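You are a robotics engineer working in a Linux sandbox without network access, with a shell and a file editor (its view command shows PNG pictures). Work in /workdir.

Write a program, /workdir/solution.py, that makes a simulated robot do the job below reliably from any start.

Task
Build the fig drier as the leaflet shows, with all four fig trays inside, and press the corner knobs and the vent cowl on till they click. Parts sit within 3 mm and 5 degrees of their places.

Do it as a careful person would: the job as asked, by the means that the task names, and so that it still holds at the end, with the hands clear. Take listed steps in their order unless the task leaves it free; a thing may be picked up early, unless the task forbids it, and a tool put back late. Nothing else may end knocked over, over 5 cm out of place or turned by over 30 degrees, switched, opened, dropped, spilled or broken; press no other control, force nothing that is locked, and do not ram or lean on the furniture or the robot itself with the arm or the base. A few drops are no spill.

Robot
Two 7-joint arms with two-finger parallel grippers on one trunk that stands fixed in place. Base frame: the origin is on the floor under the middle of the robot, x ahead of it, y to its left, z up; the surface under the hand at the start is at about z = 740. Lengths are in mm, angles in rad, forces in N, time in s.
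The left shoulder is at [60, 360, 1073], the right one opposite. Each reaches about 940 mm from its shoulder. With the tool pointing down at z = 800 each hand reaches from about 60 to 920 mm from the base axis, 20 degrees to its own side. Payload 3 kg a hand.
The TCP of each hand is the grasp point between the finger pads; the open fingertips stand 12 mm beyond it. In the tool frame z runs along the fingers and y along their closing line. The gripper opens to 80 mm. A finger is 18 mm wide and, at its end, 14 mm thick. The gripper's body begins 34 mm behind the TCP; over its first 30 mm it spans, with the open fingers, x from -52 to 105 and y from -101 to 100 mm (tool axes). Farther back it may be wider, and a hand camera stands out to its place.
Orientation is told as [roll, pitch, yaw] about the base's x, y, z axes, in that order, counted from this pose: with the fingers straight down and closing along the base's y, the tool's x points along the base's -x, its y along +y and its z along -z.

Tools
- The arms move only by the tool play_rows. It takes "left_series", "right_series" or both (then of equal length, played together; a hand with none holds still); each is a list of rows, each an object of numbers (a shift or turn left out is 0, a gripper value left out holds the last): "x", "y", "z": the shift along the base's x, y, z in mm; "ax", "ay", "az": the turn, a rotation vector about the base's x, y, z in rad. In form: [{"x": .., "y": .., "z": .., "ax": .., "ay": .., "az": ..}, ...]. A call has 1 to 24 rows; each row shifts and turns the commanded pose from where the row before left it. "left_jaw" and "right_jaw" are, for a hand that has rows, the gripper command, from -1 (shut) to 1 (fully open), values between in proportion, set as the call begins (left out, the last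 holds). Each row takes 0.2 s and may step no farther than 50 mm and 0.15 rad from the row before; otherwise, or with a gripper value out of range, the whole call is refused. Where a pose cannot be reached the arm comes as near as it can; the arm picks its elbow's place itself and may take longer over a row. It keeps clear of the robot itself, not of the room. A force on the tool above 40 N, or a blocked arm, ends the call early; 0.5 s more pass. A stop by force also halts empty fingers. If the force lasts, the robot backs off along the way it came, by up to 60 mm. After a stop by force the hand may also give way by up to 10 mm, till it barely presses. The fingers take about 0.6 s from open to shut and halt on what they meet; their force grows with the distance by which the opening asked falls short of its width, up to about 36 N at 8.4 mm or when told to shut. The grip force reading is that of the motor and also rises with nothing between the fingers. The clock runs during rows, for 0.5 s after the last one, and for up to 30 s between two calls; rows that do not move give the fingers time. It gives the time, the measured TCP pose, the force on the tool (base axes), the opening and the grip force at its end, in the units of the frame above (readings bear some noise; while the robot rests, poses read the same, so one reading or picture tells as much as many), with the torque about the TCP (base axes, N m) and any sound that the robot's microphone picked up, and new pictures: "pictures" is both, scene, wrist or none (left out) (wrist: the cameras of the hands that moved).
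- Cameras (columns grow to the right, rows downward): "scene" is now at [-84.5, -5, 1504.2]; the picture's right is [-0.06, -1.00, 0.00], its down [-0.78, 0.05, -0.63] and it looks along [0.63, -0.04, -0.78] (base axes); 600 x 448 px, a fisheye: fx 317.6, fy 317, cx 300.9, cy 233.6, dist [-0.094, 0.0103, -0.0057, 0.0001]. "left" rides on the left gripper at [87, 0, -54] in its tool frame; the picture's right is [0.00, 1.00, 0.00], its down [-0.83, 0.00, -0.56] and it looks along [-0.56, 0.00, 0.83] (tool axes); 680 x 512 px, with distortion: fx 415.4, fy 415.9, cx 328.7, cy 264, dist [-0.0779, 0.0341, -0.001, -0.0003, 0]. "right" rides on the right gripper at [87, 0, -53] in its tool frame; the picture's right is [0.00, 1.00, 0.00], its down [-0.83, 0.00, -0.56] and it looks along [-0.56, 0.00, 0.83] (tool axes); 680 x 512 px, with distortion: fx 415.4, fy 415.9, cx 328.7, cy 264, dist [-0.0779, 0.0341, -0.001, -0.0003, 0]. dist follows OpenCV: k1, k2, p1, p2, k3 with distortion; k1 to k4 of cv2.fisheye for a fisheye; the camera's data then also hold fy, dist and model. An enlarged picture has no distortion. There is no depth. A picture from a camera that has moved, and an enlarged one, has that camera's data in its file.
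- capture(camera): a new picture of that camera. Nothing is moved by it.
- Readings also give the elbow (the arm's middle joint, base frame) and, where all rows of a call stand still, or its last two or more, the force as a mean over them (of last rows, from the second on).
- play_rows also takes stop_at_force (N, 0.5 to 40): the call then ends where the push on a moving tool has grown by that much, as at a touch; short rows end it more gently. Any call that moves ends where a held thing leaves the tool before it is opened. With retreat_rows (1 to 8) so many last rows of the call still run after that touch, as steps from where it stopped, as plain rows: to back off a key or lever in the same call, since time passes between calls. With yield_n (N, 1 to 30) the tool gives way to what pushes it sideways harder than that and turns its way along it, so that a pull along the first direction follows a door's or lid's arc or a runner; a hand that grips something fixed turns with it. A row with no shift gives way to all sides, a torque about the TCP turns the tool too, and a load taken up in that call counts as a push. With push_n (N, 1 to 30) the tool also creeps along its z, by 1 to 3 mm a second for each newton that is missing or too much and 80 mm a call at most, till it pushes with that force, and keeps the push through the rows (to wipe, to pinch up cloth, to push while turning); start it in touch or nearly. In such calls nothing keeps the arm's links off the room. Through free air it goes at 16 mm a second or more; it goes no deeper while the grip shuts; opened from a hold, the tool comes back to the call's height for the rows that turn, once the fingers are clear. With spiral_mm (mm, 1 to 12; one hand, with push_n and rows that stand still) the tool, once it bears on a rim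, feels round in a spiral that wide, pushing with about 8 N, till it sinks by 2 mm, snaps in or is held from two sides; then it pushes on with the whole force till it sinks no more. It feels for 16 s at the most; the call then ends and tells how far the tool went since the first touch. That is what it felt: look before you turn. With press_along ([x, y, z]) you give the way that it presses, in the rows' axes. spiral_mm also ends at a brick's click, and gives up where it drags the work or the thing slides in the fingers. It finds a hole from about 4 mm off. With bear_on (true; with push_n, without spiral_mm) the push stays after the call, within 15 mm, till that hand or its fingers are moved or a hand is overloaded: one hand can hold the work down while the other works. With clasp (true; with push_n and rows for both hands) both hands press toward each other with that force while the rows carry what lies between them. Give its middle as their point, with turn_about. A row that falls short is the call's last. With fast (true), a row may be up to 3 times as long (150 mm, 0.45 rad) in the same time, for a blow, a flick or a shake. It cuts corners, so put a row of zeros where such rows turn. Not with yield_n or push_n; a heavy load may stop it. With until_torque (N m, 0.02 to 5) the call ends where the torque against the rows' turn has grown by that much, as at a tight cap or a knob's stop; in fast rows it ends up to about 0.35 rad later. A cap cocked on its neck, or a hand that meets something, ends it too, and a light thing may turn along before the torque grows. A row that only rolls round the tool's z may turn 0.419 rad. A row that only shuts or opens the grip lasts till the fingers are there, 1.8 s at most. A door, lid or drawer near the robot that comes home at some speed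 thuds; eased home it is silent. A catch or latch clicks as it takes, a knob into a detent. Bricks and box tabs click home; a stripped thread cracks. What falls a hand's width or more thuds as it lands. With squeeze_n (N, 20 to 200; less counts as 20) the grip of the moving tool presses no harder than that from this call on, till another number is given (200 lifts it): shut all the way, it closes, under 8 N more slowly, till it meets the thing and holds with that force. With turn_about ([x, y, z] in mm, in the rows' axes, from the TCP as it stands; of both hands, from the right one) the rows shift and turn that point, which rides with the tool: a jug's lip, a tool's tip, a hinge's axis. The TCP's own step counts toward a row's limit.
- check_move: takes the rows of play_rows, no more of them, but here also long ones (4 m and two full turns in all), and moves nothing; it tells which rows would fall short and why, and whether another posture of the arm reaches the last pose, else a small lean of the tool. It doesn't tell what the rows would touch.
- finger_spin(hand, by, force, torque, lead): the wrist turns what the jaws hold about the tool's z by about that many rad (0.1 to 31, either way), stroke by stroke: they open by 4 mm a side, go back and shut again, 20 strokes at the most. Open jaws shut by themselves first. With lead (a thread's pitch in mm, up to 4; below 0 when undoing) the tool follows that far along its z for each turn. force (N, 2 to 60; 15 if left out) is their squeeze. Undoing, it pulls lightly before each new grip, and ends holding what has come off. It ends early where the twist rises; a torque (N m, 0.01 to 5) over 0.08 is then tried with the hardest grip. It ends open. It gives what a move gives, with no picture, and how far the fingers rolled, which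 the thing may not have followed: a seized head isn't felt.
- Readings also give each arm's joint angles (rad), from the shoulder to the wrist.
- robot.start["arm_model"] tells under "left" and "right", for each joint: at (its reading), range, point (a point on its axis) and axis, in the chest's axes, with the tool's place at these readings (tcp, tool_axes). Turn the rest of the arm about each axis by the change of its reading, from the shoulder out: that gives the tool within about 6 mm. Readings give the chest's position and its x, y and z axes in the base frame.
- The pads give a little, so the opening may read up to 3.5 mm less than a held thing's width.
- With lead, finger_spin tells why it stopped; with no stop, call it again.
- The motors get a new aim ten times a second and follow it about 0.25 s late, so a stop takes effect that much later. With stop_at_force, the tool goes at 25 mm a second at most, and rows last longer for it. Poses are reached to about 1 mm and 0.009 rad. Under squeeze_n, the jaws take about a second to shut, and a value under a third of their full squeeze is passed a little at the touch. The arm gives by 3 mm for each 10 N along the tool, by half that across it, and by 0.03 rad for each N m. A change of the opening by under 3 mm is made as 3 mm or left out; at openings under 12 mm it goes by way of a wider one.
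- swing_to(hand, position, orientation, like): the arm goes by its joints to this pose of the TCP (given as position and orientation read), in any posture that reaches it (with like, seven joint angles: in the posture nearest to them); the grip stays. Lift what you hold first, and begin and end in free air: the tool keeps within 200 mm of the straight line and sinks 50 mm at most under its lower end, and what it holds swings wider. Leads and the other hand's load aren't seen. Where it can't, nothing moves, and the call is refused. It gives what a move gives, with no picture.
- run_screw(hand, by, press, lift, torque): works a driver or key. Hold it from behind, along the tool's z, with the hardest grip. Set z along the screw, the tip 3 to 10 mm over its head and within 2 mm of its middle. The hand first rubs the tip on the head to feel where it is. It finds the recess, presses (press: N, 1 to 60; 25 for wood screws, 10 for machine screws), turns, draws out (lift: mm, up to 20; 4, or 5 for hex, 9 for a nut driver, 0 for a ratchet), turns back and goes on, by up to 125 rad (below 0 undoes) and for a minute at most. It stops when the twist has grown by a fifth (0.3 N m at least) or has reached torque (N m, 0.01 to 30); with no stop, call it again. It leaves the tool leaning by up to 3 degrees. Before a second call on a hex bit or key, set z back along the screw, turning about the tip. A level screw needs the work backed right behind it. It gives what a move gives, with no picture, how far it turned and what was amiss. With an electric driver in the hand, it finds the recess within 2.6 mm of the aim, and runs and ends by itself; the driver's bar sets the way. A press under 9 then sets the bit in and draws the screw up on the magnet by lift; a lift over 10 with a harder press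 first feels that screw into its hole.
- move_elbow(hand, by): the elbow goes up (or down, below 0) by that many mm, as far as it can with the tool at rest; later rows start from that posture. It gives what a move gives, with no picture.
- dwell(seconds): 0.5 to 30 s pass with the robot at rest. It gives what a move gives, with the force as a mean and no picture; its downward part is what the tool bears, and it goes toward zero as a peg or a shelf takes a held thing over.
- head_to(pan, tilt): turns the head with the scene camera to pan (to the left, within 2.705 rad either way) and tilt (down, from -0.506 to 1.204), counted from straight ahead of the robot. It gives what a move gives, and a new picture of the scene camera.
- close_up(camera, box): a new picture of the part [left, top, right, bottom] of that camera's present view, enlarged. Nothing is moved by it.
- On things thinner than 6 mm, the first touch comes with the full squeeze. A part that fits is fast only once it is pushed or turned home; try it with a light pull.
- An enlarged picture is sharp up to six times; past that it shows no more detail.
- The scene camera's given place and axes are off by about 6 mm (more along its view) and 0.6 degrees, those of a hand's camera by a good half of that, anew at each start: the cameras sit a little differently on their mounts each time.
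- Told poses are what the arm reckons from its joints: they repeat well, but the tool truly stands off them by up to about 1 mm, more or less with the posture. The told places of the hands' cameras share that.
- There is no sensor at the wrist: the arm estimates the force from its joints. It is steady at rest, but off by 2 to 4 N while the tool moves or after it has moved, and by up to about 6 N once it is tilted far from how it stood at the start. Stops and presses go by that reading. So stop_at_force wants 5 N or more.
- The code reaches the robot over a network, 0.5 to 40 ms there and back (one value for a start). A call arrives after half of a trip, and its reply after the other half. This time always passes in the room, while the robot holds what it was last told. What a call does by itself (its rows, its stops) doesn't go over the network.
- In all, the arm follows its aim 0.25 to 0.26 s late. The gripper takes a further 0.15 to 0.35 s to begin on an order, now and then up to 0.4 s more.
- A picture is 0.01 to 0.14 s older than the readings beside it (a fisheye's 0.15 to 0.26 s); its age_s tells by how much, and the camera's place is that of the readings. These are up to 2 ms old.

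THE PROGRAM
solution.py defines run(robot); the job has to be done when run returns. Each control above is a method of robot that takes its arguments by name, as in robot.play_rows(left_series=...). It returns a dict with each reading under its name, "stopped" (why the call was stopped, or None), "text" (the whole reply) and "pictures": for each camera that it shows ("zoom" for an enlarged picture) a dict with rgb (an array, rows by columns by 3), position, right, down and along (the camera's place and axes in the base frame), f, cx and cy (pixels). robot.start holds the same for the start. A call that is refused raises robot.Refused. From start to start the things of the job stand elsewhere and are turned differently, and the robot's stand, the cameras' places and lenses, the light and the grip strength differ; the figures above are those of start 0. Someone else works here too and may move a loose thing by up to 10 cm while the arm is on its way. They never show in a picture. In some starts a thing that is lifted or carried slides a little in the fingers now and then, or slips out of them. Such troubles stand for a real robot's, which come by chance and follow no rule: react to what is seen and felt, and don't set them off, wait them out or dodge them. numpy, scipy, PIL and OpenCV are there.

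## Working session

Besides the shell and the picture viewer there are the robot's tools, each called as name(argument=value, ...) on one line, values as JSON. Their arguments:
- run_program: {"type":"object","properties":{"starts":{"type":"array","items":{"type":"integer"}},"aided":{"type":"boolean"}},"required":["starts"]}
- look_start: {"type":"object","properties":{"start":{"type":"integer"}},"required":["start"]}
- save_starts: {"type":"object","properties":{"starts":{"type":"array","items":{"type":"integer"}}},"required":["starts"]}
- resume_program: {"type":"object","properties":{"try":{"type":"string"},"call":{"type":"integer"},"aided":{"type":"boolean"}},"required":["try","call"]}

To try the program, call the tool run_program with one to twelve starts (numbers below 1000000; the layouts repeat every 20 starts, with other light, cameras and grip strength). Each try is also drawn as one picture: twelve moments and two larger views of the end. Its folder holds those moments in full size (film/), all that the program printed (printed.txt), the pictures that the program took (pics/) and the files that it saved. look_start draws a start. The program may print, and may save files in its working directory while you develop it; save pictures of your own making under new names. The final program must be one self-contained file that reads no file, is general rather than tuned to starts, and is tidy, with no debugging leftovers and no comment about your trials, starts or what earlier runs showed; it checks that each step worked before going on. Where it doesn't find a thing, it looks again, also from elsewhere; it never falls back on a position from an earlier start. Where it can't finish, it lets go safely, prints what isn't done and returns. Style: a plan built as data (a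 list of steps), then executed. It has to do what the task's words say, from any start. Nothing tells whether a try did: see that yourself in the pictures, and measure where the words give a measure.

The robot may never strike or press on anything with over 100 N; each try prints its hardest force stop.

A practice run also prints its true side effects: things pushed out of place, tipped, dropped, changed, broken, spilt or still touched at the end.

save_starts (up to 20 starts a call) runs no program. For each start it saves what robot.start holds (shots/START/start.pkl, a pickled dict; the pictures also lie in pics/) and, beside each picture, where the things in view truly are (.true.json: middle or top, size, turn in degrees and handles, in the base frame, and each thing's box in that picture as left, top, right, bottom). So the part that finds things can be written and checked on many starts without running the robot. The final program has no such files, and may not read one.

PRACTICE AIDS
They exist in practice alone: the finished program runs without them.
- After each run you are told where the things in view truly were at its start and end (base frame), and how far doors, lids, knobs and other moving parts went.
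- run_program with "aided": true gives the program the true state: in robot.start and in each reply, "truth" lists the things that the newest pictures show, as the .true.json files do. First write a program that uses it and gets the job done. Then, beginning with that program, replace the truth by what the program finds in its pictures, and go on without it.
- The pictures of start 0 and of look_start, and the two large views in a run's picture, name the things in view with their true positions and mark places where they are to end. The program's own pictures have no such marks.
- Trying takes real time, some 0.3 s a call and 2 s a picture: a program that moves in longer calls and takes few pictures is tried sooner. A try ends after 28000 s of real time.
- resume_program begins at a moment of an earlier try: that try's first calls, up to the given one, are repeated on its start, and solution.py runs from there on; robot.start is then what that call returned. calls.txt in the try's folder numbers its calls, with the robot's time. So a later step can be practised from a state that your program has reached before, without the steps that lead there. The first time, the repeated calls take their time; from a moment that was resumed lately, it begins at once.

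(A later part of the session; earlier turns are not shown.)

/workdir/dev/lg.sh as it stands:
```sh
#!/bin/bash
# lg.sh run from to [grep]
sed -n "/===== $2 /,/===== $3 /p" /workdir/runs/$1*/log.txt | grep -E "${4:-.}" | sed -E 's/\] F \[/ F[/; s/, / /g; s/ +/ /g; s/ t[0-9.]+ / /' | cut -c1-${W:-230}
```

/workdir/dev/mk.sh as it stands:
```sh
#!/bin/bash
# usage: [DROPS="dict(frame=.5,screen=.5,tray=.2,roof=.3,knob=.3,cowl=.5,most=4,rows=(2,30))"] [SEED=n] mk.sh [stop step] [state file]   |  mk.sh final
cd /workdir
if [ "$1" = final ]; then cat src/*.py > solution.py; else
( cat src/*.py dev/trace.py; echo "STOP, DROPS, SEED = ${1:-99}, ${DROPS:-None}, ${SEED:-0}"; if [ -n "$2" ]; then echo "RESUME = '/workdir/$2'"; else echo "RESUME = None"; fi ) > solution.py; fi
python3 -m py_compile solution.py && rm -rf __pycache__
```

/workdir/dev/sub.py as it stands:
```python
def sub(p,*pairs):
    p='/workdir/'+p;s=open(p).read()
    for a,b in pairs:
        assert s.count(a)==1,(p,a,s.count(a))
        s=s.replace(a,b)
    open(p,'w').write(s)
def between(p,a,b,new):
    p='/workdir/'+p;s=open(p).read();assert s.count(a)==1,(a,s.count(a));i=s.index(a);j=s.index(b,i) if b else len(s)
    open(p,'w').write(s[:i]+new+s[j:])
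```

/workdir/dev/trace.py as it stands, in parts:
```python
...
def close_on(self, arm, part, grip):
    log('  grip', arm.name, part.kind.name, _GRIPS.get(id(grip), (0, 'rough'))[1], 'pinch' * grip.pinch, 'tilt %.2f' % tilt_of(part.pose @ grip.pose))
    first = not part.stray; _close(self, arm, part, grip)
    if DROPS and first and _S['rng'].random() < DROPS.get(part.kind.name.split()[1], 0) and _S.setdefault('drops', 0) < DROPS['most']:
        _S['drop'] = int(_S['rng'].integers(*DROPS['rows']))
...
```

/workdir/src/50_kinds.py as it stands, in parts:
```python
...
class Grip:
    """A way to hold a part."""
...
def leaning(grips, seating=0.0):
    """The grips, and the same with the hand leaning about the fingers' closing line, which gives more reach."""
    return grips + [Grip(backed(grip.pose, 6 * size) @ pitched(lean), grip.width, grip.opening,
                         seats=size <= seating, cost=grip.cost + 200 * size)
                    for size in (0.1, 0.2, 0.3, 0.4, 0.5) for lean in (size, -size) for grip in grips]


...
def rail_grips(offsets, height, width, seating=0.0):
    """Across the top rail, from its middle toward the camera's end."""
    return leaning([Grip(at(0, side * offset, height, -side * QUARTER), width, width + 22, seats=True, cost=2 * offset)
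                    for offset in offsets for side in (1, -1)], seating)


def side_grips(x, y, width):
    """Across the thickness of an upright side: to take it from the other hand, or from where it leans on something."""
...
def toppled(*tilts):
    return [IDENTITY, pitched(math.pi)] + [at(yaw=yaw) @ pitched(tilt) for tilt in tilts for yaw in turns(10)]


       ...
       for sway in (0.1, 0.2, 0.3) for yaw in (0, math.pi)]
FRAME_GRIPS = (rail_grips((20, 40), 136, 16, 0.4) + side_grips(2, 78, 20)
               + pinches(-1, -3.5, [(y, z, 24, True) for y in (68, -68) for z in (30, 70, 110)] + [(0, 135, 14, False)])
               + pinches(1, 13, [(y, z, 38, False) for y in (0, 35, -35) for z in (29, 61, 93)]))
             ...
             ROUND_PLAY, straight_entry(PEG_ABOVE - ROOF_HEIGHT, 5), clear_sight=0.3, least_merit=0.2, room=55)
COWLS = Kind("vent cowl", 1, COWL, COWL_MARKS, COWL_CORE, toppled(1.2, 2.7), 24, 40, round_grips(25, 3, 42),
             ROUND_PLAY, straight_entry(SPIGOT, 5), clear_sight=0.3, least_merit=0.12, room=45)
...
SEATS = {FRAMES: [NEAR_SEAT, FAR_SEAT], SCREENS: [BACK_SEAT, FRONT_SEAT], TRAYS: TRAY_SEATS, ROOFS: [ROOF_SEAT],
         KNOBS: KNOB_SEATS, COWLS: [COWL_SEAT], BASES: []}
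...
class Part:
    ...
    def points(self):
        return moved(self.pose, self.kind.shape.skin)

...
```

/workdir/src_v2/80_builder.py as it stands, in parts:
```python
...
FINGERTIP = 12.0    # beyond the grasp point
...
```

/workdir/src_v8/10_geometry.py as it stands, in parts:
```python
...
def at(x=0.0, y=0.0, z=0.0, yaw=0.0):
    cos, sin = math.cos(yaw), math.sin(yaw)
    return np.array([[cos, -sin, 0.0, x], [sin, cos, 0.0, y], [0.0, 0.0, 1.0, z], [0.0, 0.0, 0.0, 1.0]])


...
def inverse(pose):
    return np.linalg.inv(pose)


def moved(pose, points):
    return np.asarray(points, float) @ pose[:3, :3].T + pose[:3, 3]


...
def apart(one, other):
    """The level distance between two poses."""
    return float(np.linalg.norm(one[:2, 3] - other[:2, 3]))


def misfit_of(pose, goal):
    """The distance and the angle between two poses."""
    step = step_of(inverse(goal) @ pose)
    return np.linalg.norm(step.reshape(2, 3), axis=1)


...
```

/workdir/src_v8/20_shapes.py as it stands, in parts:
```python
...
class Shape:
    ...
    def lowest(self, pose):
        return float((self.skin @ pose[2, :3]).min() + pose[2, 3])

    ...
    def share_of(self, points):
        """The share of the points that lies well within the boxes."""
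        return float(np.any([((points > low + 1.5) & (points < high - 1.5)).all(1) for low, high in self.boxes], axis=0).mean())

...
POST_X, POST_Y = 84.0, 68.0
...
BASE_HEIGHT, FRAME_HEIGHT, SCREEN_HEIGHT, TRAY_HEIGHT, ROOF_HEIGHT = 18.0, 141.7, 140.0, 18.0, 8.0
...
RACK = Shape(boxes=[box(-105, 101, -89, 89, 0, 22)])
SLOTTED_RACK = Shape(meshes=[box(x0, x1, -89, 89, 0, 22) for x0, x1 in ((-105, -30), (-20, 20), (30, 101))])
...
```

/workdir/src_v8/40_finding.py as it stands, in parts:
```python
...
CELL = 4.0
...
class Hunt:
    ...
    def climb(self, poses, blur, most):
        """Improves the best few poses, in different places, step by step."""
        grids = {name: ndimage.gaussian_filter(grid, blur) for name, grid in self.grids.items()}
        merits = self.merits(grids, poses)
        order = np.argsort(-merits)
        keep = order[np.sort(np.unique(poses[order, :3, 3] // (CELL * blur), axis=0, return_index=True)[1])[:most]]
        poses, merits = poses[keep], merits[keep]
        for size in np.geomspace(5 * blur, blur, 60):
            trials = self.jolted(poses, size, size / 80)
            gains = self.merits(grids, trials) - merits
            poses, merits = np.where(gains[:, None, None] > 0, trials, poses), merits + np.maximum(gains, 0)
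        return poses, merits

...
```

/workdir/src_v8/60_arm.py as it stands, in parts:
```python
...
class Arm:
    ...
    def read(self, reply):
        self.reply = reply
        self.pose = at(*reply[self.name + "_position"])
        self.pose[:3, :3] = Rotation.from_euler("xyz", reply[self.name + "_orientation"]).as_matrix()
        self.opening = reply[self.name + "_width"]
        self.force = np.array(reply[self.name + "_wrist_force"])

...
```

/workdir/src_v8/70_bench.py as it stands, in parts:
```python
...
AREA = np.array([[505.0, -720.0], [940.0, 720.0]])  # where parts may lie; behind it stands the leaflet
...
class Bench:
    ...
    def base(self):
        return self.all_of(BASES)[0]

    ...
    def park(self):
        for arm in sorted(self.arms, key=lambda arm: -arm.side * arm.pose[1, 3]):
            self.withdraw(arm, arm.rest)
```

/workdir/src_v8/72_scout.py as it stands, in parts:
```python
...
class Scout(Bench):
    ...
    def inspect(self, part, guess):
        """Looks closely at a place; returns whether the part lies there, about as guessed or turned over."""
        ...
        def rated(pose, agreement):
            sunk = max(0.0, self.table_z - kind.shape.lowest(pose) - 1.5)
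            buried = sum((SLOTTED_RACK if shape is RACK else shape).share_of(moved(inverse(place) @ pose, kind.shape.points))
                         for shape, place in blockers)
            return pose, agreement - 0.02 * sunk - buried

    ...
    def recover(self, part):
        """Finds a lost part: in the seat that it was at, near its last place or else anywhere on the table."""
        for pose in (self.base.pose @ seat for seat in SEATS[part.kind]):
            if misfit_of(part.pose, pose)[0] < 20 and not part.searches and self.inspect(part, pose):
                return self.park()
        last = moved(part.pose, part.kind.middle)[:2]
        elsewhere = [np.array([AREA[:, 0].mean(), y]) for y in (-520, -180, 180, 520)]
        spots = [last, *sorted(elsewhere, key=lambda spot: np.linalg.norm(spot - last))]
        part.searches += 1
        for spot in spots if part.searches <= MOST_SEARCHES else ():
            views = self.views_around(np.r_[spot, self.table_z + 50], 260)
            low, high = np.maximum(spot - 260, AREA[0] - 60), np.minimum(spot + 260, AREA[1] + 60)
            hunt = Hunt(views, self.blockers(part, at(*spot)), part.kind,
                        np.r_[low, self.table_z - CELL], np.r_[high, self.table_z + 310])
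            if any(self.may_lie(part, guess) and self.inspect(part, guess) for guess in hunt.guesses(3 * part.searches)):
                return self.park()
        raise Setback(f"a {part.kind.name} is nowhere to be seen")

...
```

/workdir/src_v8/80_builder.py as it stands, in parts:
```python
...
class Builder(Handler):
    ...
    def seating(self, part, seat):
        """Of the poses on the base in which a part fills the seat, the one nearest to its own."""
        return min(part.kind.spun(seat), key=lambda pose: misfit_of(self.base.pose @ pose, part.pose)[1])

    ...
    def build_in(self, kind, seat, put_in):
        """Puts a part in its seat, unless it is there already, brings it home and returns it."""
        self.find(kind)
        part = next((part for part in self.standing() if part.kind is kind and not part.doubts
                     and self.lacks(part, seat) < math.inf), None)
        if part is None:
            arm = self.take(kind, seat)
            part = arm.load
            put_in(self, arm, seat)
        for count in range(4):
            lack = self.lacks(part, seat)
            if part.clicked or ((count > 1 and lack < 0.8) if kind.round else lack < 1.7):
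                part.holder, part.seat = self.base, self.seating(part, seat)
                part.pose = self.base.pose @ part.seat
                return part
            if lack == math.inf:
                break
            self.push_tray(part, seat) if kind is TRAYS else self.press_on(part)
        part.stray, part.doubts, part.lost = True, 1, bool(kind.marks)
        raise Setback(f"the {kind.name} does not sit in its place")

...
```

```bash
cd /workdir && cat > /tmp/e.py <<'E'
exec(open('/workdir/dev/sub.py').read())
sub('src/40_finding.py',("// (CELL * blur), axis=0","// (4 * CELL), axis=0"))
sub('src/72_scout.py',
("""            sunk = max(0.0, self.table_z - kind.shape.lowest(pose) - 1.5)
            buried = sum((SLOTTED_RACK if shape is RACK else shape).share_of(moved(inverse(place) @ pose, kind.shape.points))
                         for shape, place in blockers)
""","""            points = moved(pose, kind.shape.points)
            sunk = (self.table_z - 1.5 - points[points[:, 0] > AREA[0, 0] + 10, 2]).max(initial=0.0)
            buried = sum((SLOTTED_RACK if shape is RACK else shape).share_of(moved(inverse(place), points))
                         for shape, place in blockers)
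"""),
("""        for pose in (self.base.pose @ seat for seat in SEATS[part.kind]):
            if misfit_of(part.pose, pose)[0] < 20 and not part.searches and self.inspect(part, pose):
                return self.park()
""","""        seats = sorted((self.base.pose @ seat for seat in SEATS[part.kind]), key=lambda pose: misfit_of(part.pose, pose)[0])
        if not part.searches and any(apart(part.pose, pose) < 70 and self.inspect(part, pose) for pose in seats[:1]):
            return self.park()
"""))
sub('src/50_kinds.py',
("toppled(1.2, 2.7)","toppled(0.5, 1.2, 2.7)"),
("""FRAME_GRIPS = (rail_grips((20, 40), 136, 16, 0.4) + side_grips(2, 78, 20)
""","""PEG_GRIPS = leaning([Grip(at(0, y, FRAME_HEIGHT + FINGERTIP + 1.5, yaw), 9, 23, seats=True, cost=500)
                     for y in (POST_Y, -POST_Y) for yaw in (0, math.pi)], 0.4)
FRAME_GRIPS = (rail_grips((20, 40), 136, 16, 0.4) + side_grips(2, 78, 20) + PEG_GRIPS
"""))
sub('src/80_builder.py',("part.holder, part.seat = self.base, self.seating(part, seat)","part.holder, part.seat, part.stray = self.base, self.seating(part, seat), False"))
E
python3 /tmp/e.py; grep -n "side frame" runs/046_start68/log.txt | sed -n 1,12p | cut -c1-120; dev/mk.sh 8 runs/046_start68/found0187.pkl
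```

```text
7:6    part side frame [ 837.99 -349.32  760.86   89.45] true [835.0, -334.0] z748.0 yaw-90.0 tilt0
8:6    part side frame [ 839.53 -188.33  760.86  -90.55] true [835.0, -186.0] z748.0 yaw90.0 tilt0
87:52    part side frame [ 835.9  -337.27  759.     90.31] true [835.0, -334.0] z748.0 yaw-90.0 tilt0
88:52    part side frame [ 835.03 -176.27  759.06  -89.69] true [835.0, -186.0] z748.0 yaw90.0 tilt0
104:54 ===== 5 peg the nearer side frame into the base 130s
111:60   grip right side frame 0  tilt 0.00
137:88   grip right side frame 15  tilt 0.20
144:94 !!! harness opens the jaws side frame [653.4 -101.2 758.1]
147:97 !!! draw the base within reach: the side frame was dropped by the harness
159:113 !!! inspect side frame True q [57.4 57.4 57.4 42.6] mid [655.4 -93.4 831.3] tilt 0 true [656.0, -95.0] z744.0 ya
178:133   grip right side frame 3  tilt 0.01
196:152 ===== 7 peg the other side frame into the base 283s
```

resume_program(try="046_start68", call=187, aided=true)

```text
start 68: the program ran to its end; ended at 356 s after 31 calls; force stops 0; side effects: none; picture: runs/047_start68/film.png
truly, at the start (base frame, mm): drier base middle [802.0, -10.0, 749.0], turned -91.0 degrees; side frame middle [835.0, -186.0, 835.0], turned 90.0 degrees; side frame middle [835.0, -334.0, 835.0], turned -90.0 degrees; fly screen middle [835.0, -230.0, 815.0], turned 0.0 degrees; fly screen middle [835.0, -280.0, 815.0], turned 0.0 degrees; fig tray middle [660.0, 209.0, 749.0], turned 170.0 degrees; fig tray middle [614.0, 375.0, 749.0], turned -177.0 degrees; fig tray middle [877.0, 202.0, 749.0], turned 91.0 degrees; fig tray middle [808.0, 387.0, 749.0], turned -99.0 degrees; drier roof middle [649.0, -253.0, 752.0], turned -88.0 degrees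; corner knob middle [715.0, -576.0, 750.0], turned -77.0 degrees; corner knob middle [524.0, -379.0, 750.0], turned -53.0 degrees; corner knob middle [564.0, -429.0, 750.0], turned 75.0 degrees; corner knob middle [831.0, -438.0, 750.0], turned 118.0 degrees; vent cowl middle [669.0, -413.0, 758.0], turned 162.0 degrees
truly, at the end (base frame, mm): drier base middle [650.0, -18.0, 749.0], turned -93.0 degrees; side frame middle [654.0, 60.0, 831.0], turned 87.0 degrees; side frame middle [646.0, -95.0, 831.0], turned -92.0 degrees; fly screen middle [835.0, -235.0, 815.0], turned 0.0 degrees; fly screen middle [835.0, -280.0, 815.0], turned 0.0 degrees; fig tray middle [660.0, 209.0, 749.0], turned 170.0 degrees; fig tray middle [614.0, 375.0, 749.0], turned -177.0 degrees; fig tray middle [877.0, 202.0, 749.0], turned 91.0 degrees; fig tray middle [808.0, 387.0, 749.0], turned -99.0 degrees; drier roof middle [649.0, -253.0, 752.0], turned -88.0 degrees; corner knob middle [715.0, -576.0, 750.0], turned -77.0 degrees; corner knob middle [524.0, -379.0, 750.0], turned -53.0 degrees; corner knob middle [564.0, -429.0, 750.0], turned 75.0 degrees; vent cowl middle [669.0, -413.0, 758.0], turned 162.0 degrees
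```

```bash
cd /workdir && W=220 dev/lg.sh 047_start68 7 8 | grep -v "settle<" | head -40
```

```text
187 ===== 7 peg the other side frame into the base 0s
194 set_jaws<pick r 2 [0. 0. 0.] -> [329.8 -620.0 1050.6] [0.002 0.003 -0.004 F[-1.3 0.3 -1.2] w 23.0 
195 cross<withdraw l 13 [ 155.9 -384.8 159.8] -> [486.8 234.7 1210.0] [-0.002 -0.448 -0.991 F[0.6 -1.0 -1.2] w 80.1 
196 cross<travel r 17 [425. 371. -67.6] -> [755.1 -247.8 983.2] [0.005 -0.546 1.572 F[-1.7 -0.9 -0.3] w 23.0 
197 cross<travel r 2 [ -0.3 -1.2 -53.8] -> [755.1 -249.8 930.0] [-0.002 -0.546 1.576 F[-0.2 0.3 1.1] w 23.0 
197 grip right side frame 169 tilt 0.55
198 fit sight<close_on FRAME q=0.79 [822.5 -150.5 767.3 24.6 24.6 -87.4] d [0.3 0.4 0.8 0.2 0.0 0.1] true [823.0 -196.0] z745.0 yaw90.0 tilt31
200 feel<close_on r 7 [ -0. 13.5 -22.2] -> [754.6 -231.7 899.2] [-0.002 -0.545 1.576 F[-2.2 -1.0 2.3] w 22.8 
201 set_jaws<grasp r 2 [0. 0. 0.] -> [754.7 -231.7 898.9] [0.0 -0.552 1.57 F[-1.2 -0.2 1.2] w 8.3 
202 pick<fetch r 3 [ 0. 0. 30.] -> [754.3 -231.3 928.1] [0.002 -0.55 1.569 F[-1.1 0.2 -1.5] w 8.3 
203 cross<travel r 17 [-170.2 302.1 22.5] -> [583.9 70.3 951.0] [-0.005 -0.004 1.54 F[0.1 -0.4 -2.1] w 8.3 
205 adj line_up FRAME n1 q 0.93 0.75 0.78 0.87 [-0.4 -0.2 -0.9 0.1 0.0 -0.1] [0.6 0.4 -2.2 0.3 -0.1 -1.4] at [651.5 68.1 793.6 0.3 0.3 -93.1] rel [83.8 0.9 55.5 -0.6 0.2 179.2] true [652.0 59.0] z781.0 yaw87.0 tilt0
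211 engage<stand_in r 6 [-0. -0. -9.] -> [585.3 71.4 922.3] [0.0 0.007 1.555 F[-0.4 0.1 0.5] w 8.3 
213 adj engage FRAME n1 q 0.94 0.76 0.80 0.78 [-0.3 -0.4 -1.0 0.1 0.1 0.1] [0.2 -0.2 -0.4 0.0 0.1 -0.1] at [652.3 68.4 764.1 -0.5 -0.0 -92.4] rel [84.4 0.3 26.1 0.4 -0.3 179.9] true [653.0 60.0] z752.0 yaw87.0 tilt0
214 feel<stand_in r 3 [ 0. 0. -9.1] -> [585.5 71.6 914.1] [-0.002 0.007 1.555 F[-0.6 1.1 2.5] w 8.3 
215 set_jaws<let_go r 2 [0. 0. 0.] -> [585.3 71.7 913.0] [-0.002 0.007 1.555 F[-0.3 1.2 1.4] w 23.3 
216 stand_in<build_in r 3 [ 0. 0. 30.] -> [585.4 71.4 943.1] [-0.002 0.007 1.555 F[-0.3 0.5 -1.6] w 23.3 
218 adj stand_in FRAME n1 q 0.96 0.75 0.77 0.81 [0.3 -0.0 -0.8 0.1 0.1 0.0] [-0.4 0.3 0.1 0.0 0.1 -0.1] at [652.9 68.7 756.3 -0.1 0.1 -92.3] rel [84.4 -0.3 18.1 -0.1 0.0 179.9] true [654.0 60.0] z744.0 yaw87.0 tilt0
218 ===== 8 bring out the parts that the drier would hide 23s
```

```bash
cd /workdir && python3 - <<'E'
exec(open('/workdir/dev/sub.py').read())
sub('dev/trace.py',("first = not part.stray; _close","first = not part.stray and sys._getframe(1).f_code.co_name == 'pick' and not getattr(part, 'tried', 0); part.tried = 1; _close"))
E
DROPS="dict(frame=1,screen=1,most=4,rows=(2,26))" SEED=1 dev/mk.sh 15
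```

```text
(no output)
```

run_program(starts=[72,73,74,75,76,77,78,79], aided=true)

```text
start 72: the program ran to its end; ended at 1177 s after 535 calls; force stops 0; side effects: none; picture: runs/048_start72/film.png
truly, at the start (base frame, mm): drier base middle [792.0, -1.0, 749.0], turned -91.0 degrees; side frame middle [835.0, -186.0, 835.0], turned 90.0 degrees; side frame middle [835.0, -334.0, 835.0], turned -90.0 degrees; fly screen middle [835.0, -230.0, 815.0], turned 0.0 degrees; fly screen middle [835.0, -280.0, 815.0], turned 0.0 degrees; fig tray middle [671.0, 240.0, 749.0], turned -93.0 degrees; fig tray middle [646.0, 429.0, 749.0], turned 153.0 degrees; fig tray middle [594.0, -31.0, 749.0], turned -84.0 degrees; fig tray middle [825.0, 415.0, 749.0], turned 99.0 degrees; drier roof middle [625.0, -243.0, 752.0], turned -94.0 degrees; corner knob middle [855.0, -142.0, 750.0], turned -80.0 degrees; corner knob middle [601.0, -389.0, 750.0], turned 172.0 degrees; corner knob middle [764.0, -563.0, 750.0], turned 121.0 degrees; corner knob middle [742.0, -394.0, 750.0], turned 171.0 degrees; vent cowl middle [772.0, -484.0, 758.0], turned 130.0 degrees
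truly, at the end (base frame, mm): drier base middle [623.0, 30.0, 749.0], turned -91.0 degrees; side frame middle [786.0, -143.0, 774.0], turned 90.0 degrees; side frame middle [621.0, -47.0, 831.0], turned -91.0 degrees; fly screen middle [835.0, -235.0, 815.0], turned 0.0 degrees; fly screen middle [835.0, -285.0, 815.0], turned 0.0 degrees; fig tray middle [671.0, 240.0, 749.0], turned -93.0 degrees; fig tray middle [646.0, 429.0, 749.0], turned 153.0 degrees; fig tray middle [831.0, 220.0, 749.0], turned 180.0 degrees; fig tray middle [825.0, 415.0, 749.0], turned 99.0 degrees; drier roof middle [625.0, -243.0, 752.0], turned -94.0 degrees; corner knob middle [855.0, -142.0, 750.0], turned -80.0 degrees; corner knob middle [601.0, -389.0, 750.0], turned 172.0 degrees; corner knob middle [764.0, -563.0, 750.0], turned 121.0 degrees; vent cowl middle [772.0, -484.0, 758.0], turned 130.0 degrees
peg the nearer side frame into the base: the side frame was dropped by the harness
peg the other side frame into the base: the side frame was dropped by the harness
peg the other side frame into the base: no side frame can be reached
peg the other side frame into the base: no side frame can be reached
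peg the other side frame into the base: no side frame can be reached
peg the other side frame into the base: no side frame can be reached
peg the other side frame into the base: no side frame can be reached
peg the other side frame into the base: no side frame can be reached
peg the other side frame into the base: no side frame can be reached
peg the other side frame into the base: no side frame can be reached
peg the other side frame into the base: no side frame can be reached
FAILED at 7 peg the other side frame into the base

start 73: the program ran to its end; ended at 1704 s after 935 calls; force stops 0; side effects: none; picture: runs/048_start73/film.png
truly, at the start (base frame, mm): drier base middle [767.0, 49.0, 749.0], turned -86.0 degrees; side frame middle [835.0, -136.0, 835.0], turned 90.0 degrees; side frame middle [835.0, -284.0, 835.0], turned -90.0 degrees; fly screen middle [835.0, -180.0, 815.0], turned 0.0 degrees; fly screen middle [835.0, -230.0, 815.0], turned 0.0 degrees; fig tray middle [605.0, 268.0, 749.0], turned -80.0 degrees; fig tray middle [589.0, 481.0, 749.0], turned 91.0 degrees; fig tray middle [790.0, 266.0, 749.0], turned -83.0 degrees; fig tray middle [778.0, 494.0, 749.0], turned -59.0 degrees; drier roof middle [636.0, -235.0, 752.0], turned -91.0 degrees; corner knob middle [773.0, -377.0, 750.0], turned 41.0 degrees; corner knob middle [627.0, -5.0, 750.0], turned -96.0 degrees; corner knob middle [713.0, -489.0, 750.0], turned 144.0 degrees; corner knob middle [615.0, -486.0, 750.0], turned 115.0 degrees; vent cowl middle [652.0, -390.0, 758.0], turned -135.0 degrees
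truly, at the end (base frame, mm): drier base middle [638.0, 11.0, 749.0], turned -87.0 degrees; side frame middle [634.0, 89.0, 831.0], turned 93.0 degrees; side frame middle [642.0, -66.0, 831.0], turned -87.0 degrees; fly screen middle [743.0, -97.0, 829.0], turned 29.0 degrees; fly screen middle [704.0, 15.0, 828.0], turned 93.0 degrees; fig tray middle [639.0, 12.0, 783.0], turned -87.0 degrees; fig tray middle [638.0, 12.0, 879.0], turned -87.0 degrees; fig tray middle [639.0, 13.0, 815.0], turned -87.0 degrees; fig tray middle [638.0, 11.0, 847.0], turned -87.0 degrees; drier roof middle [637.0, -238.0, 752.0], turned -91.0 degrees; corner knob middle [578.0, -384.0, 750.0], turned -124.0 degrees; corner knob middle [713.0, -489.0, 750.0], turned 144.0 degrees; corner knob middle [615.0, -486.0, 750.0], turned 115.0 degrees; vent cowl middle [652.0, -390.0, 758.0], turned -135.0 degrees
peg the nearer side frame into the base: the side frame was dropped by the harness
peg the nearer side frame into the base: the side frame slipped out of the fingers
slide the back screen down: the fly screen was dropped by the harness
slide the back screen down: a fly screen is nowhere to be seen
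slide the front screen down: the fly screen was dropped by the harness
slide the front screen down: no fly screen can be reached
slide the front screen down: no fly screen can be reached
slide the front screen down: no fly screen can be reached
slide the front screen down: no fly screen can be reached
slide the front screen down: no fly screen can be reached
slide the front screen down: no fly screen can be reached
slide the front screen down: no fly screen can be reached
slide the front screen down: no fly screen can be reached
slide the front screen down: no fly screen can be reached
FAILED at 14 slide the front screen down

start 74: the program ran to its end; ended at 2611 s after 1368 calls; force stops 0; side effects: none; picture: runs/048_start74/film.png
truly, at the start (base frame, mm): drier base middle [777.0, 44.0, 749.0], turned 179.0 degrees; side frame middle [835.0, -136.0, 835.0], turned 90.0 degrees; side frame middle [835.0, -284.0, 835.0], turned -90.0 degrees; fly screen middle [835.0, -180.0, 815.0], turned 0.0 degrees; fly screen middle [835.0, -230.0, 815.0], turned 0.0 degrees; fig tray middle [590.0, 239.0, 749.0], turned 86.0 degrees; fig tray middle [623.0, 463.0, 749.0], turned 151.0 degrees; fig tray middle [819.0, 270.0, 749.0], turned -108.0 degrees; fig tray middle [828.0, 492.0, 749.0], turned -7.0 degrees; drier roof middle [642.0, -221.0, 752.0], turned -92.0 degrees; corner knob middle [763.0, -375.0, 750.0], turned 179.0 degrees; corner knob middle [643.0, -398.0, 750.0], turned -42.0 degrees; corner knob middle [713.0, -402.0, 750.0], turned 68.0 degrees; corner knob middle [559.0, -449.0, 750.0], turned 137.0 degrees; vent cowl middle [844.0, -387.0, 758.0], turned 98.0 degrees
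truly, at the end (base frame, mm): drier base middle [643.0, 15.0, 749.0], turned 180.0 degrees; side frame middle [565.0, 14.0, 831.0], turned 180.0 degrees; side frame middle [720.0, 15.0, 831.0], turned 0.0 degrees; fly screen middle [643.0, 82.0, 828.0], turned -180.0 degrees; fly screen middle [642.0, -52.0, 828.0], turned 0.0 degrees; fig tray middle [642.0, 15.0, 783.0], turned 180.0 degrees; fig tray middle [643.0, 15.0, 847.0], turned -180.0 degrees; fig tray middle [642.0, 15.0, 815.0], turned 180.0 degrees; fig tray middle [644.0, 15.0, 879.0], turned 180.0 degrees; drier roof middle [642.0, -221.0, 752.0], turned -91.0 degrees; corner knob middle [763.0, -375.0, 750.0], turned 179.0 degrees; corner knob middle [643.0, -398.0, 750.0], turned -42.0 degrees; corner knob middle [713.0, -402.0, 750.0], turned 68.0 degrees; corner knob middle [559.0, -449.0, 750.0], turned 137.0 degrees
peg the nearer side frame into the base: the side frame was dropped by the harness
peg the other side frame into the base: the side frame was dropped by the harness
peg the other side frame into the base: the side frame slipped out of the fingers
slide the back screen down: the fly screen was dropped by the harness
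slide the front screen down: the fly screen was dropped by the harness
slide the front screen down: the fly screen slipped out of the fingers
slide the front screen down: a fly screen is nowhere to be seen
slide the front screen down: the fly screen slipped out of the fingers
slide the front screen down: a fly screen is nowhere to be seen
slide the front screen down: the fingers missed the fly screen
slide the front screen down: the fingers missed the fly screen

start 75: the program ran to its end; ended at 1081 s after 645 calls; force stops 0; side effects: none; picture: runs/048_start75/film.png
truly, at the start (base frame, mm): drier base middle [771.0, 49.0, 749.0], turned -89.0 degrees; side frame middle [835.0, -136.0, 835.0], turned 90.0 degrees; side frame middle [835.0, -284.0, 835.0], turned -90.0 degrees; fly screen middle [835.0, -180.0, 815.0], turned 0.0 degrees; fly screen middle [835.0, -230.0, 815.0], turned 0.0 degrees; fig tray middle [627.0, 307.0, 749.0], turned -60.0 degrees; fig tray middle [626.0, 550.0, 749.0], turned -49.0 degrees; fig tray middle [861.0, 266.0, 749.0], turned -89.0 degrees; fig tray middle [856.0, 447.0, 749.0], turned -71.0 degrees; drier roof middle [621.0, -200.0, 752.0], turned -94.0 degrees; corner knob middle [636.0, -7.0, 750.0], turned -165.0 degrees; corner knob middle [709.0, -492.0, 750.0], turned 155.0 degrees; corner knob middle [590.0, -466.0, 750.0], turned -45.0 degrees; corner knob middle [636.0, -358.0, 750.0], turned -101.0 degrees; vent cowl middle [657.0, -426.0, 758.0], turned 33.0 degrees
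truly, at the end (base frame, mm): drier base middle [620.0, 30.0, 749.0], turned -89.0 degrees; side frame middle [619.0, 108.0, 831.0], turned 91.0 degrees; side frame middle [621.0, -47.0, 831.0], turned -89.0 degrees; fly screen middle [552.0, 30.0, 828.0], turned 90.0 degrees; fly screen middle [687.0, 31.0, 828.0], turned 91.0 degrees; fig tray middle [620.0, 32.0, 783.0], turned -89.0 degrees; fig tray middle [619.0, 30.0, 879.0], turned -89.0 degrees; fig tray middle [619.0, 31.0, 815.0], turned -89.0 degrees; fig tray middle [619.0, 31.0, 847.0], turned -89.0 degrees; drier roof middle [621.0, -200.0, 752.0], turned -94.0 degrees; corner knob middle [530.0, 224.0, 750.0], turned -150.0 degrees; vent cowl middle [657.0, -426.0, 758.0], turned 33.0 degrees
peg the nearer side frame into the base: the side frame was dropped by the harness
peg the other side frame into the base: the side frame slipped out of the fingers
slide the back screen down: the fly screen slipped out of the fingers
slide fig tray 2 in: the fig tray slipped out of the fingers
slide the front screen down: the fly screen was dropped by the harness

start 76: the program ran to its end; ended at 743 s after 462 calls; force stops 0; side effects: none; picture: runs/048_start76/film.png
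truly, at the start (base frame, mm): drier base middle [698.0, 100.0, 749.0], turned -175.0 degrees; side frame middle [835.0, -86.0, 835.0], turned 90.0 degrees; side frame middle [835.0, -234.0, 835.0], turned -90.0 degrees; fly screen middle [835.0, -130.0, 815.0], turned 0.0 degrees; fly screen middle [835.0, -180.0, 815.0], turned 0.0 degrees; fig tray middle [616.0, 337.0, 749.0], turned 165.0 degrees; fig tray middle [609.0, 509.0, 749.0], turned -100.0 degrees; fig tray middle [806.0, 343.0, 749.0], turned -110.0 degrees; fig tray middle [782.0, 579.0, 749.0], turned 177.0 degrees; drier roof middle [640.0, -144.0, 752.0], turned -79.0 degrees; corner knob middle [903.0, -319.0, 750.0], turned 86.0 degrees; corner knob middle [662.0, -367.0, 750.0], turned -12.0 degrees; corner knob middle [534.0, 6.0, 750.0], turned 135.0 degrees; corner knob middle [585.0, -303.0, 750.0], turned -148.0 degrees; vent cowl middle [761.0, -342.0, 758.0], turned 51.0 degrees
truly, at the end (base frame, mm): drier base middle [623.0, 78.0, 749.0], turned -176.0 degrees; side frame middle [545.0, 72.0, 831.0], turned -176.0 degrees; side frame middle [700.0, 83.0, 831.0], turned 4.0 degrees; fly screen middle [618.0, 145.0, 828.0], turned -176.0 degrees; fly screen middle [627.0, 11.0, 828.0], turned 4.0 degrees; fig tray middle [623.0, 78.0, 783.0], turned -176.0 degrees; fig tray middle [621.0, 77.0, 847.0], turned -176.0 degrees; fig tray middle [622.0, 78.0, 815.0], turned -176.0 degrees; fig tray middle [622.0, 78.0, 879.0], turned -176.0 degrees; drier roof middle [640.0, -144.0, 752.0], turned -79.0 degrees; corner knob middle [667.0, -295.0, 750.0], turned 104.0 degrees; vent cowl middle [761.0, -342.0, 758.0], turned 51.0 degrees
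peg the other side frame into the base: the side frame was dropped by the harness
slide the back screen down: the fly screen was dropped by the harness
slide the front screen down: the fly screen was dropped by the harness

start 77: the program ran to its end; ended at 1475 s after 678 calls; force stops 0; side effects: none; picture: runs/048_start77/film.png
truly, at the start (base frame, mm): drier base middle [814.0, 107.0, 749.0], turned -91.0 degrees; side frame middle [835.0, -86.0, 835.0], turned 90.0 degrees; side frame middle [835.0, -234.0, 835.0], turned -90.0 degrees; fly screen middle [835.0, -130.0, 815.0], turned 0.0 degrees; fly screen middle [835.0, -180.0, 815.0], turned 0.0 degrees; fig tray middle [632.0, 161.0, 749.0], turned -1.0 degrees; fig tray middle [643.0, 590.0, 749.0], turned -71.0 degrees; fig tray middle [793.0, 316.0, 749.0], turned -76.0 degrees; fig tray middle [860.0, 502.0, 749.0], turned -70.0 degrees; drier roof middle [621.0, -128.0, 752.0], turned -83.0 degrees; corner knob middle [685.0, -480.0, 750.0], turned -1.0 degrees; corner knob middle [617.0, 56.0, 750.0], turned -88.0 degrees; corner knob middle [606.0, -345.0, 750.0], turned -26.0 degrees; corner knob middle [750.0, -368.0, 750.0], turned 55.0 degrees; vent cowl middle [662.0, -312.0, 758.0], turned 177.0 degrees
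truly, at the end (base frame, mm): drier base middle [603.0, 109.0, 749.0], turned -92.0 degrees; side frame middle [986.0, -21.0, 820.0], turned 95.0 degrees; side frame middle [600.0, 32.0, 831.0], turned -92.0 degrees; fly screen middle [836.0, -135.0, 815.0], turned 0.0 degrees; fly screen middle [835.0, -180.0, 815.0], turned 0.0 degrees; fig tray middle [621.0, 305.0, 749.0], turned 1.0 degrees; fig tray middle [643.0, 590.0, 749.0], turned -71.0 degrees; fig tray middle [793.0, 316.0, 749.0], turned -76.0 degrees; fig tray middle [860.0, 502.0, 749.0], turned -70.0 degrees; drier roof middle [620.0, -128.0, 752.0], turned -83.0 degrees; corner knob middle [546.0, -295.0, 750.0], turned -109.0 degrees; vent cowl middle [662.0, -312.0, 758.0], turned 177.0 degrees
peg the nearer side frame into the base: the side frame was dropped by the harness
peg the nearer side frame into the base: the side frame slipped out of the fingers
peg the other side frame into the base: the side frame was dropped by the harness
peg the other side frame into the base: a side frame is nowhere to be seen
^^^^^^^^^^^^^^^^^^^^^^^^^^
  File "solution.py", line 436, in fit
    found = [adjust(sights, lambda step: [guess @ motion(step)] * len(views), spread, reaches, start)
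             ~~~~~~^^^^^^^^^^^^^^^^^^^^^^^^^^^^^^^^^^^^^^^^^^^^^^^^^^^^^^^^^^^^^^^^^^^^^^^^^^^^^^^^^^
  File "solution.py", line 2347, in adjust_
    u, tr = _adjust(sights, place, spread, reaches, start)
            ~~~~~~~^^^^^^^^^^^^^^^^^^^^^^^^^^^^^^^^^^^^^^^
  File "solution.py", line 414, in adjust
    offset, strength, scale, window = (np.concatenate([getattr(trace, name) for trace in traces])
    ^^^^^^^^^^^^^^^^^^^^^^^^^^^^^^^
  File "solution.py", line 414, in <genexpr>
    offset, strength, scale, window = (np.concatenate([getattr(trace, name) for trace in traces])
                                       ~~~~~~~~~~~~~~^^^^^^^^^^^^^^^^^^^^^^^^^^^^^^^^^^^^^^^^^^^^
ValueError: need at least one array to concatenate

start 78: the program ran to its end; ended at 1312 s after 854 calls; force stops 0; side effects: drier back is still touched; picture: runs/048_start78/film.png
truly, at the start (base frame, mm): drier base middle [793.0, 50.0, 749.0], turned 180.0 degrees; side frame middle [835.0, -136.0, 835.0], turned 90.0 degrees; side frame middle [835.0, -284.0, 835.0], turned -90.0 degrees; fly screen middle [835.0, -180.0, 815.0], turned 0.0 degrees; fly screen middle [835.0, -230.0, 815.0], turned 0.0 degrees; fig tray middle [600.0, 162.0, 749.0], turned -93.0 degrees; fig tray middle [637.0, 476.0, 749.0], turned 56.0 degrees; fig tray middle [835.0, 301.0, 749.0], turned -107.0 degrees; fig tray middle [824.0, 532.0, 749.0], turned -78.0 degrees; drier roof middle [640.0, -178.0, 752.0], turned -94.0 degrees; corner knob middle [565.0, -454.0, 750.0], turned 121.0 degrees; corner knob middle [631.0, -364.0, 750.0], turned -103.0 degrees; corner knob middle [884.0, -407.0, 750.0], turned -34.0 degrees; corner knob middle [626.0, -312.0, 750.0], turned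 180.0 degrees; vent cowl middle [669.0, -435.0, 758.0], turned 109.0 degrees
truly, at the end (base frame, mm): drier base middle [647.0, 26.0, 749.0], turned -175.0 degrees; side frame middle [566.0, 19.0, 832.0], turned -175.0 degrees; side frame middle [726.0, 32.0, 831.0], turned 5.0 degrees; fly screen middle [627.0, 62.0, 986.0], turned 71.0 degrees; fly screen middle [653.0, -41.0, 828.0], turned 5.0 degrees; fig tray middle [648.0, 25.0, 784.0], turned 3.0 degrees; fig tray middle [650.0, 23.0, 841.0], turned 5.0 degrees; fig tray middle [649.0, 25.0, 816.0], turned -177.0 degrees; fig tray middle [641.0, 22.0, 858.0], turned -175.0 degrees; drier roof middle [640.0, -178.0, 752.0], turned -94.0 degrees; vent cowl middle [669.0, -435.0, 758.0], turned 109.0 degrees
peg the other side frame into the base: the side frame was dropped by the harness
slide the back screen down: the fly screen was dropped by the harness
slide the front screen down: the fly screen was dropped by the harness
slide the front screen down: the fly screen does not sit in its place
slide the front screen down: the fly screen is not seen at the drier
slide the front screen down: the fly screen jams
slide the front screen down: the fly screen does not go in
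slide the front screen down: the fly screen jams
slide the front screen down: the fly screen jams
slide the front screen down: the fly screen jams
slide the front screen down: the fly screen is not seen at the drier
slide the front screen down: the fly screen is not seen at the drier
FAILED at 14 slide the front screen down

start 79: the program ran to its end; ended at 939 s after 448 calls; force stops 0; side effects: drier side r is still touched; picture: runs/048_start79/film.png
truly, at the start (base frame, mm): drier base middle [669.0, -55.0, 749.0], turned -90.0 degrees; side frame middle [835.0, -236.0, 835.0], turned 90.0 degrees; side frame middle [835.0, -384.0, 835.0], turned -90.0 degrees; fly screen middle [835.0, -280.0, 815.0], turned 0.0 degrees; fly screen middle [835.0, -330.0, 815.0], turned 0.0 degrees; fig tray middle [645.0, 181.0, 749.0], turned -96.0 degrees; fig tray middle [625.0, 429.0, 749.0], turned 104.0 degrees; fig tray middle [841.0, 173.0, 749.0], turned -94.0 degrees; fig tray middle [868.0, 393.0, 749.0], turned -4.0 degrees; drier roof middle [634.0, -285.0, 752.0], turned -90.0 degrees; corner knob middle [597.0, -424.0, 750.0], turned 50.0 degrees; corner knob middle [522.0, -330.0, 750.0], turned -130.0 degrees; corner knob middle [718.0, -451.0, 750.0], turned -47.0 degrees; corner knob middle [657.0, -603.0, 750.0], turned 142.0 degrees; vent cowl middle [749.0, -552.0, 758.0], turned 58.0 degrees
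truly, at the end (base frame, mm): drier base middle [669.0, -55.0, 749.0], turned -90.0 degrees; side frame middle [835.0, -236.0, 835.0], turned 90.0 degrees; side frame middle [663.0, -99.0, 861.0], turned -75.0 degrees; fly screen middle [835.0, -280.0, 815.0], turned 0.0 degrees; fly screen middle [835.0, -330.0, 815.0], turned 0.0 degrees; fig tray middle [645.0, 181.0, 749.0], turned -96.0 degrees; fig tray middle [625.0, 429.0, 749.0], turned 104.0 degrees; fig tray middle [841.0, 173.0, 749.0], turned -94.0 degrees; fig tray middle [870.0, 396.0, 749.0], turned -90.0 degrees; drier roof middle [634.0, -285.0, 752.0], turned -90.0 degrees; corner knob middle [597.0, -424.0, 750.0], turned 50.0 degrees; corner knob middle [522.0, -330.0, 750.0], turned -130.0 degrees; corner knob middle [718.0, -451.0, 750.0], turned -47.0 degrees; vent cowl middle [749.0, -552.0, 758.0], turned 58.0 degrees
peg the nearer side frame into the base: the side frame was dropped by the harness
peg the nearer side frame into the base: a side frame is nowhere to be seen
peg the nearer side frame into the base: the side frame is not seen at the drier
peg the nearer side frame into the base: the side frame is not seen at the drier
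peg the nearer side frame into the base: the side frame is not seen at the drier
peg the nearer side frame into the base: the side frame is not seen at the drier
peg the nearer side frame into the base: the side frame is not seen at the drier
peg the nearer side frame into the base: the side frame is not seen at the drier
peg the nearer side frame into the base: the side frame is not seen at the drier
peg the nearer side frame into the base: the side frame is not seen at the drier
FAILED at 5 peg the nearer side frame into the base
```

```bash
cd /workdir && ls runs | tail -3 && echo 79 && W=215 dev/lg.sh 048_start79 5 6 '!!!|grip|adj|  fit' | head -24; echo 78; W=215 dev/lg.sh 048_start78 14 15 '!!!|grip|adj|STOP' | head -24
```

```text
048_start77
048_start78
048_start79
79
84 grip right side frame 0 tilt 0.00
85 fit sight<close_on FRAME q=0.69 [833.9 -389.8 761.9 -0.0 0.0 90.0] d [-0.2 1.5 2.2 0.3 0.1 -0.1] true [835.0 -384.0] z748.0 yaw-90.0 tilt0
90 !!! harness opens the jaws side frame [684.5 -161.4 921.6]
93 !!! peg the nearer side frame into the base: the side frame was dropped by the harness
109 !!! inspect side frame False q [19.0 19.0 18.3 18.3] mid [665.0 -121.3 828.8] tilt 82 true [638.0 -31.0] z758.0 yaw72.0 tilt90 30s
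135 !!! inspect side frame False q [27.7 25.5 25.5 23.5] mid [661.6 -83.7 770.9] tilt 92 true [638.0 -31.0] z758.0 yaw72.0 tilt90 31s
150 !!! inspect side frame False q [28.7 24.0 24.0 23.4] mid [603.5 -64.2 811.9] tilt 92 true [638.0 -31.0] z758.0 yaw72.0 tilt90 47s
161 !!! inspect side frame False q [25.9 22.5 22.4 22.1] mid [696.6 -35.6 816.9] tilt 84 true [638.0 -31.0] z758.0 yaw72.0 tilt90 35s
187 !!! inspect side frame False q [27.1 26.6 24.8 24.3] mid [660.9 -84.3 772.9] tilt 104 true [638.0 -31.0] z758.0 yaw72.0 tilt90 32s
198 !!! inspect side frame False q [36.0 30.7 29.7 29.4] mid [674.8 -22.6 826.5] tilt 148 true [638.0 -31.0] z758.0 yaw72.0 tilt90 34s
213 !!! inspect side frame False q [25.5 25.4 24.6 24.6] mid [597.2 -61.3 811.4] tilt 148 true [638.0 -31.0] z758.0 yaw72.0 tilt90 42s
234 !!! inspect side frame False q [26.8 25.3 24.7 24.3] mid [671.8 -11.8 784.7] tilt 70 true [638.0 -31.0] z758.0 yaw72.0 tilt90 25s
247 !!! inspect side frame False q [26.1 24.7 24.4 23.6] mid [688.7 1.9 825.0] tilt 143 true [638.0 -31.0] z758.0 yaw72.0 tilt90 38s
263 !!! inspect side frame False q [25.1 22.6 21.8 21.2] mid [576.0 -6.5 777.4] tilt 90 true [638.0 -31.0] z758.0 yaw72.0 tilt90 35s
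279 !!! inspect side frame False q [19.6 18.9 18.7 18.0] mid [681.7 -259.3 881.2] tilt 14 true [835.0 -236.0] z748.0 yaw90.0 tilt0 19s
292 !!! inspect side frame False q [16.6 13.7 13.6 13.3] mid [677.2 -311.7 846.9] tilt 104 true [835.0 -236.0] z748.0 yaw90.0 tilt0 29s
302 !!! inspect side frame False q [19.0 18.6 17.8 17.8] mid [715.4 -295.7 911.2] tilt 174 true [835.0 -236.0] z748.0 yaw90.0 tilt0 24s
326 !!! inspect side frame False q [21.0 20.7 20.6 20.0] mid [628.1 292.1 922.4] tilt 105 true [638.0 -31.0] z758.0 yaw72.0 tilt90 36s
337 !!! inspect side frame False q [22.6 21.9 21.7 21.7] mid [652.4 318.0 902.6] tilt 124 true [638.0 -31.0] z758.0 yaw72.0 tilt90 29s
352 !!! inspect side frame False q [24.4 23.2 22.5 22.2] mid [633.1 283.1 922.6] tilt 39 true [638.0 -31.0] z758.0 yaw72.0 tilt90 34s
352 !!! peg the nearer side frame into the base: a side frame is nowhere to be seen
381 !!! inspect side frame False q [26.9 26.6 26.4 24.0] mid [646.2 -104.3 764.6] tilt 97 true [638.0 -31.0] z758.0 yaw72.0 tilt90 30s
396 !!! inspect side frame False q [29.3 24.1 23.1 22.9] mid [609.7 -59.1 805.4] tilt 88 true [638.0 -31.0] z758.0 yaw72.0 tilt90 40s
409 !!! inspect side frame True q [52.4 46.7 44.3 39.3] mid [637.6 -29.7 772.3] tilt 90 true [638.0 -31.0] z758.0 yaw72.0 tilt90 32s
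78
407 grip right fly screen 0 tilt 0.00
415 !!! harness opens the jaws fly screen [762.8 -67.7 942.7]
418 !!! slide the front screen down: the fly screen was dropped by the harness
441 !!! inspect fly screen True q [55.3 54.6 51.7 51.4] mid [736.0 -42.8 837.4] tilt 94 true [742.0 -43.0] z769.0 yaw1.0 tilt4 19s
449 grip right fly screen 65 tilt 0.06
462 adj sight_load SCREEN n1 q 0.79 0.44 [-0.8 -0.8 0.5 0.1 -0.2 0.4] at [602.8 211.8 923.4 10.2 61.9 149.4] rel [0.0 0.0 0.0 -0.0 -0.0 -0.0] true [617.0 254.0] z880.0 yaw70.0 tilt45
464 grip left fly screen 0 tilt 0.79
475 adj sight_load SCREEN n1 q 0.92 [-2.2 -0.3 11.9 -0.1 0.1 -0.1] at [604.8 217.9 934.2 10.5 61.6 149.2] true [617.0 255.0] z880.0 yaw70.0 tilt45
479 adj line_up SCREEN n1 q 0.67 0.68 0.70 0.62 [1.1 0.8 0.7 0.2 -0.3 -0.1] [0.0 1.9 0.3 -0.1 -0.2 0.6] at [652.3 106.2 942.6 -0.1 0.3 91.4] rel [1.3 66.7 201.5 -0.0 0.7 91.0] true [644.0 105.0] z928.0 yaw4.0 tilt90
482 engage<stand_in l 24 [ 1.7 -14.2 -9.5] -> [653.3 118.2 1030.8] [-0.101 -0.017 -0.007 F[-0.9 1.1 1.5] w 7.3 STOP touch row 23 
484 adj engage SCREEN n3 q 0.65 0.60 0.56 0.56 [-0.5 -0.3 0.8 0.2 -0.2 -0.1] [-0.4 0.3 1.3 0.0 7.7 -0.0] at [635.9 107.1 906.0 0.6 9.9 89.6] rel [-15.2 67.9 164.9 0.6 10.2 89.3] true [634.0 110.0] z883.0 yaw44.0 til
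490 adj line_up SCREEN n1 q 0.78 0.61 0.52 0.65 [0.4 0.2 0.8 0.2 -0.0 -0.0] [0.6 0.3 -1.6 0.9 0.1 0.2] at [653.6 107.4 917.7 0.9 -0.8 91.1] rel [1.4 68.0 176.5 0.7 -0.6 90.8] true [644.0 102.0] z902.0 yaw32.0 tilt89
492 engage<stand_in l 24 [ 1.6 -14.2 -9.6] -> [654.4 117.3 1028.7] [-0.101 -0.148 0.003 F[-1.2 0.2 0.0] w 7.3 STOP touch row 24 
494 adj engage SCREEN n1 q 0.67 0.91 0.49 0.61 [1.1 1.3 2.4 0.3 -0.1 0.0] [-0.1 -1.0 0.9 -2.3 0.3 -0.6] at [653.4 102.5 902.4 -6.0 5.3 89.2] rel [0.3 61.8 159.7 -6.1 5.6 88.9] true [644.0 109.0] z887.0 yaw89.0 tilt9
500 adj line_up SCREEN n4 q 0.72 0.87 0.44 0.43 [3.9 -2.0 2.4 -0.0 -0.7 0.3] [-0.0 -0.5 1.6 -0.2 -1.4 -0.1] at [652.3 101.2 928.6 -1.0 -1.8 90.0] rel [1.1 60.7 186.1 -0.5 -1.3 89.4] true [639.0 100.0] z911.0 yaw-79.
507 adj engage SCREEN n3 q 0.80 0.58 0.51 0.57 [-3.8 -1.4 -0.3 -0.0 -0.4 -0.2] [-4.7 0.6 -11.8 1.2 13.2 0.7] at [623.1 109.8 887.0 10.8 9.3 91.4] rel [-25.6 70.9 147.4 11.1 9.5 90.9] true [630.0 106.0] z870.0 yaw2.0
513 adj line_up SCREEN n3 q 0.73 0.43 0.50 0.52 [1.3 1.9 1.4 0.1 0.2 -0.2] [-0.2 0.5 -0.5 1.4 -1.4 -0.1] at [656.4 107.0 918.5 -0.6 -2.5 90.3] rel [3.5 66.9 176.9 -0.8 -2.6 90.1] true [645.0 102.0] z914.0 yaw158.0 t
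518 adj engage SCREEN n3 q 0.71 0.40 0.52 0.57 [-0.3 -0.1 1.2 0.1 0.1 -0.1] [-0.1 0.1 0.4 -0.2 -0.0 0.0] at [652.0 106.9 893.8 -0.1 0.4 90.6] rel [-0.3 66.7 152.4 -0.2 0.4 90.4] true [643.0 104.0] z890.0 yaw60.0 til
520 feel<stand_in l 24 [ 0. 0. -95.9] -> [655.3 105.2 1014.4] [-0.007 -0.321 -0.016 F[-0.4 1.2 -1.0] w 7.3 STOP touch row 7 
522 adj stand_in SCREEN n3 q 0.76 0.40 0.53 0.59 [-0.2 0.3 1.9 0.1 0.2 -0.2] [-0.3 0.3 -1.7 -0.1 0.2 0.1] at [652.3 107.5 874.3 0.2 0.1 90.2] rel [-0.3 66.9 132.1 -0.1 -0.0 90.2] true [643.0 104.0] z872.0 yaw55.0 ti
524 feel<stand_in l 24 [ 0. 0. -94.] -> [655.2 105.7 997.6] [-0.007 -0.326 -0.016 F[-1.8 -0.2 2.3] w 7.3 STOP touch row 7 
527 adj stand_in SCREEN n4 q 0.69 0.56 0.51 0.64 [-0.9 0.7 1.8 -0.0 0.1 0.0] [-0.2 -0.9 0.2 -2.2 1.0 -0.3] at [650.0 102.3 857.6 -0.8 2.3 89.2] rel [-2.1 60.7 115.8 -0.8 2.2 89.4] true [643.0 105.0] z856.0 yaw59.0 t
536 adj stand_in SCREEN n3 q 0.80 0.90 0.46 0.68 [0.6 -0.4 1.2 -0.1 -0.0 -0.0] [-0.0 -3.6 13.6 -0.1 1.1 -0.3] at [655.7 108.1 772.8 -1.0 0.8 89.3] rel [3.6 67.1 31.6 -0.9 0.7 89.7] true [648.0 110.0] z758.0 yaw-90.0
536 !!! slide the front screen down: the fly screen does not sit in its place
```

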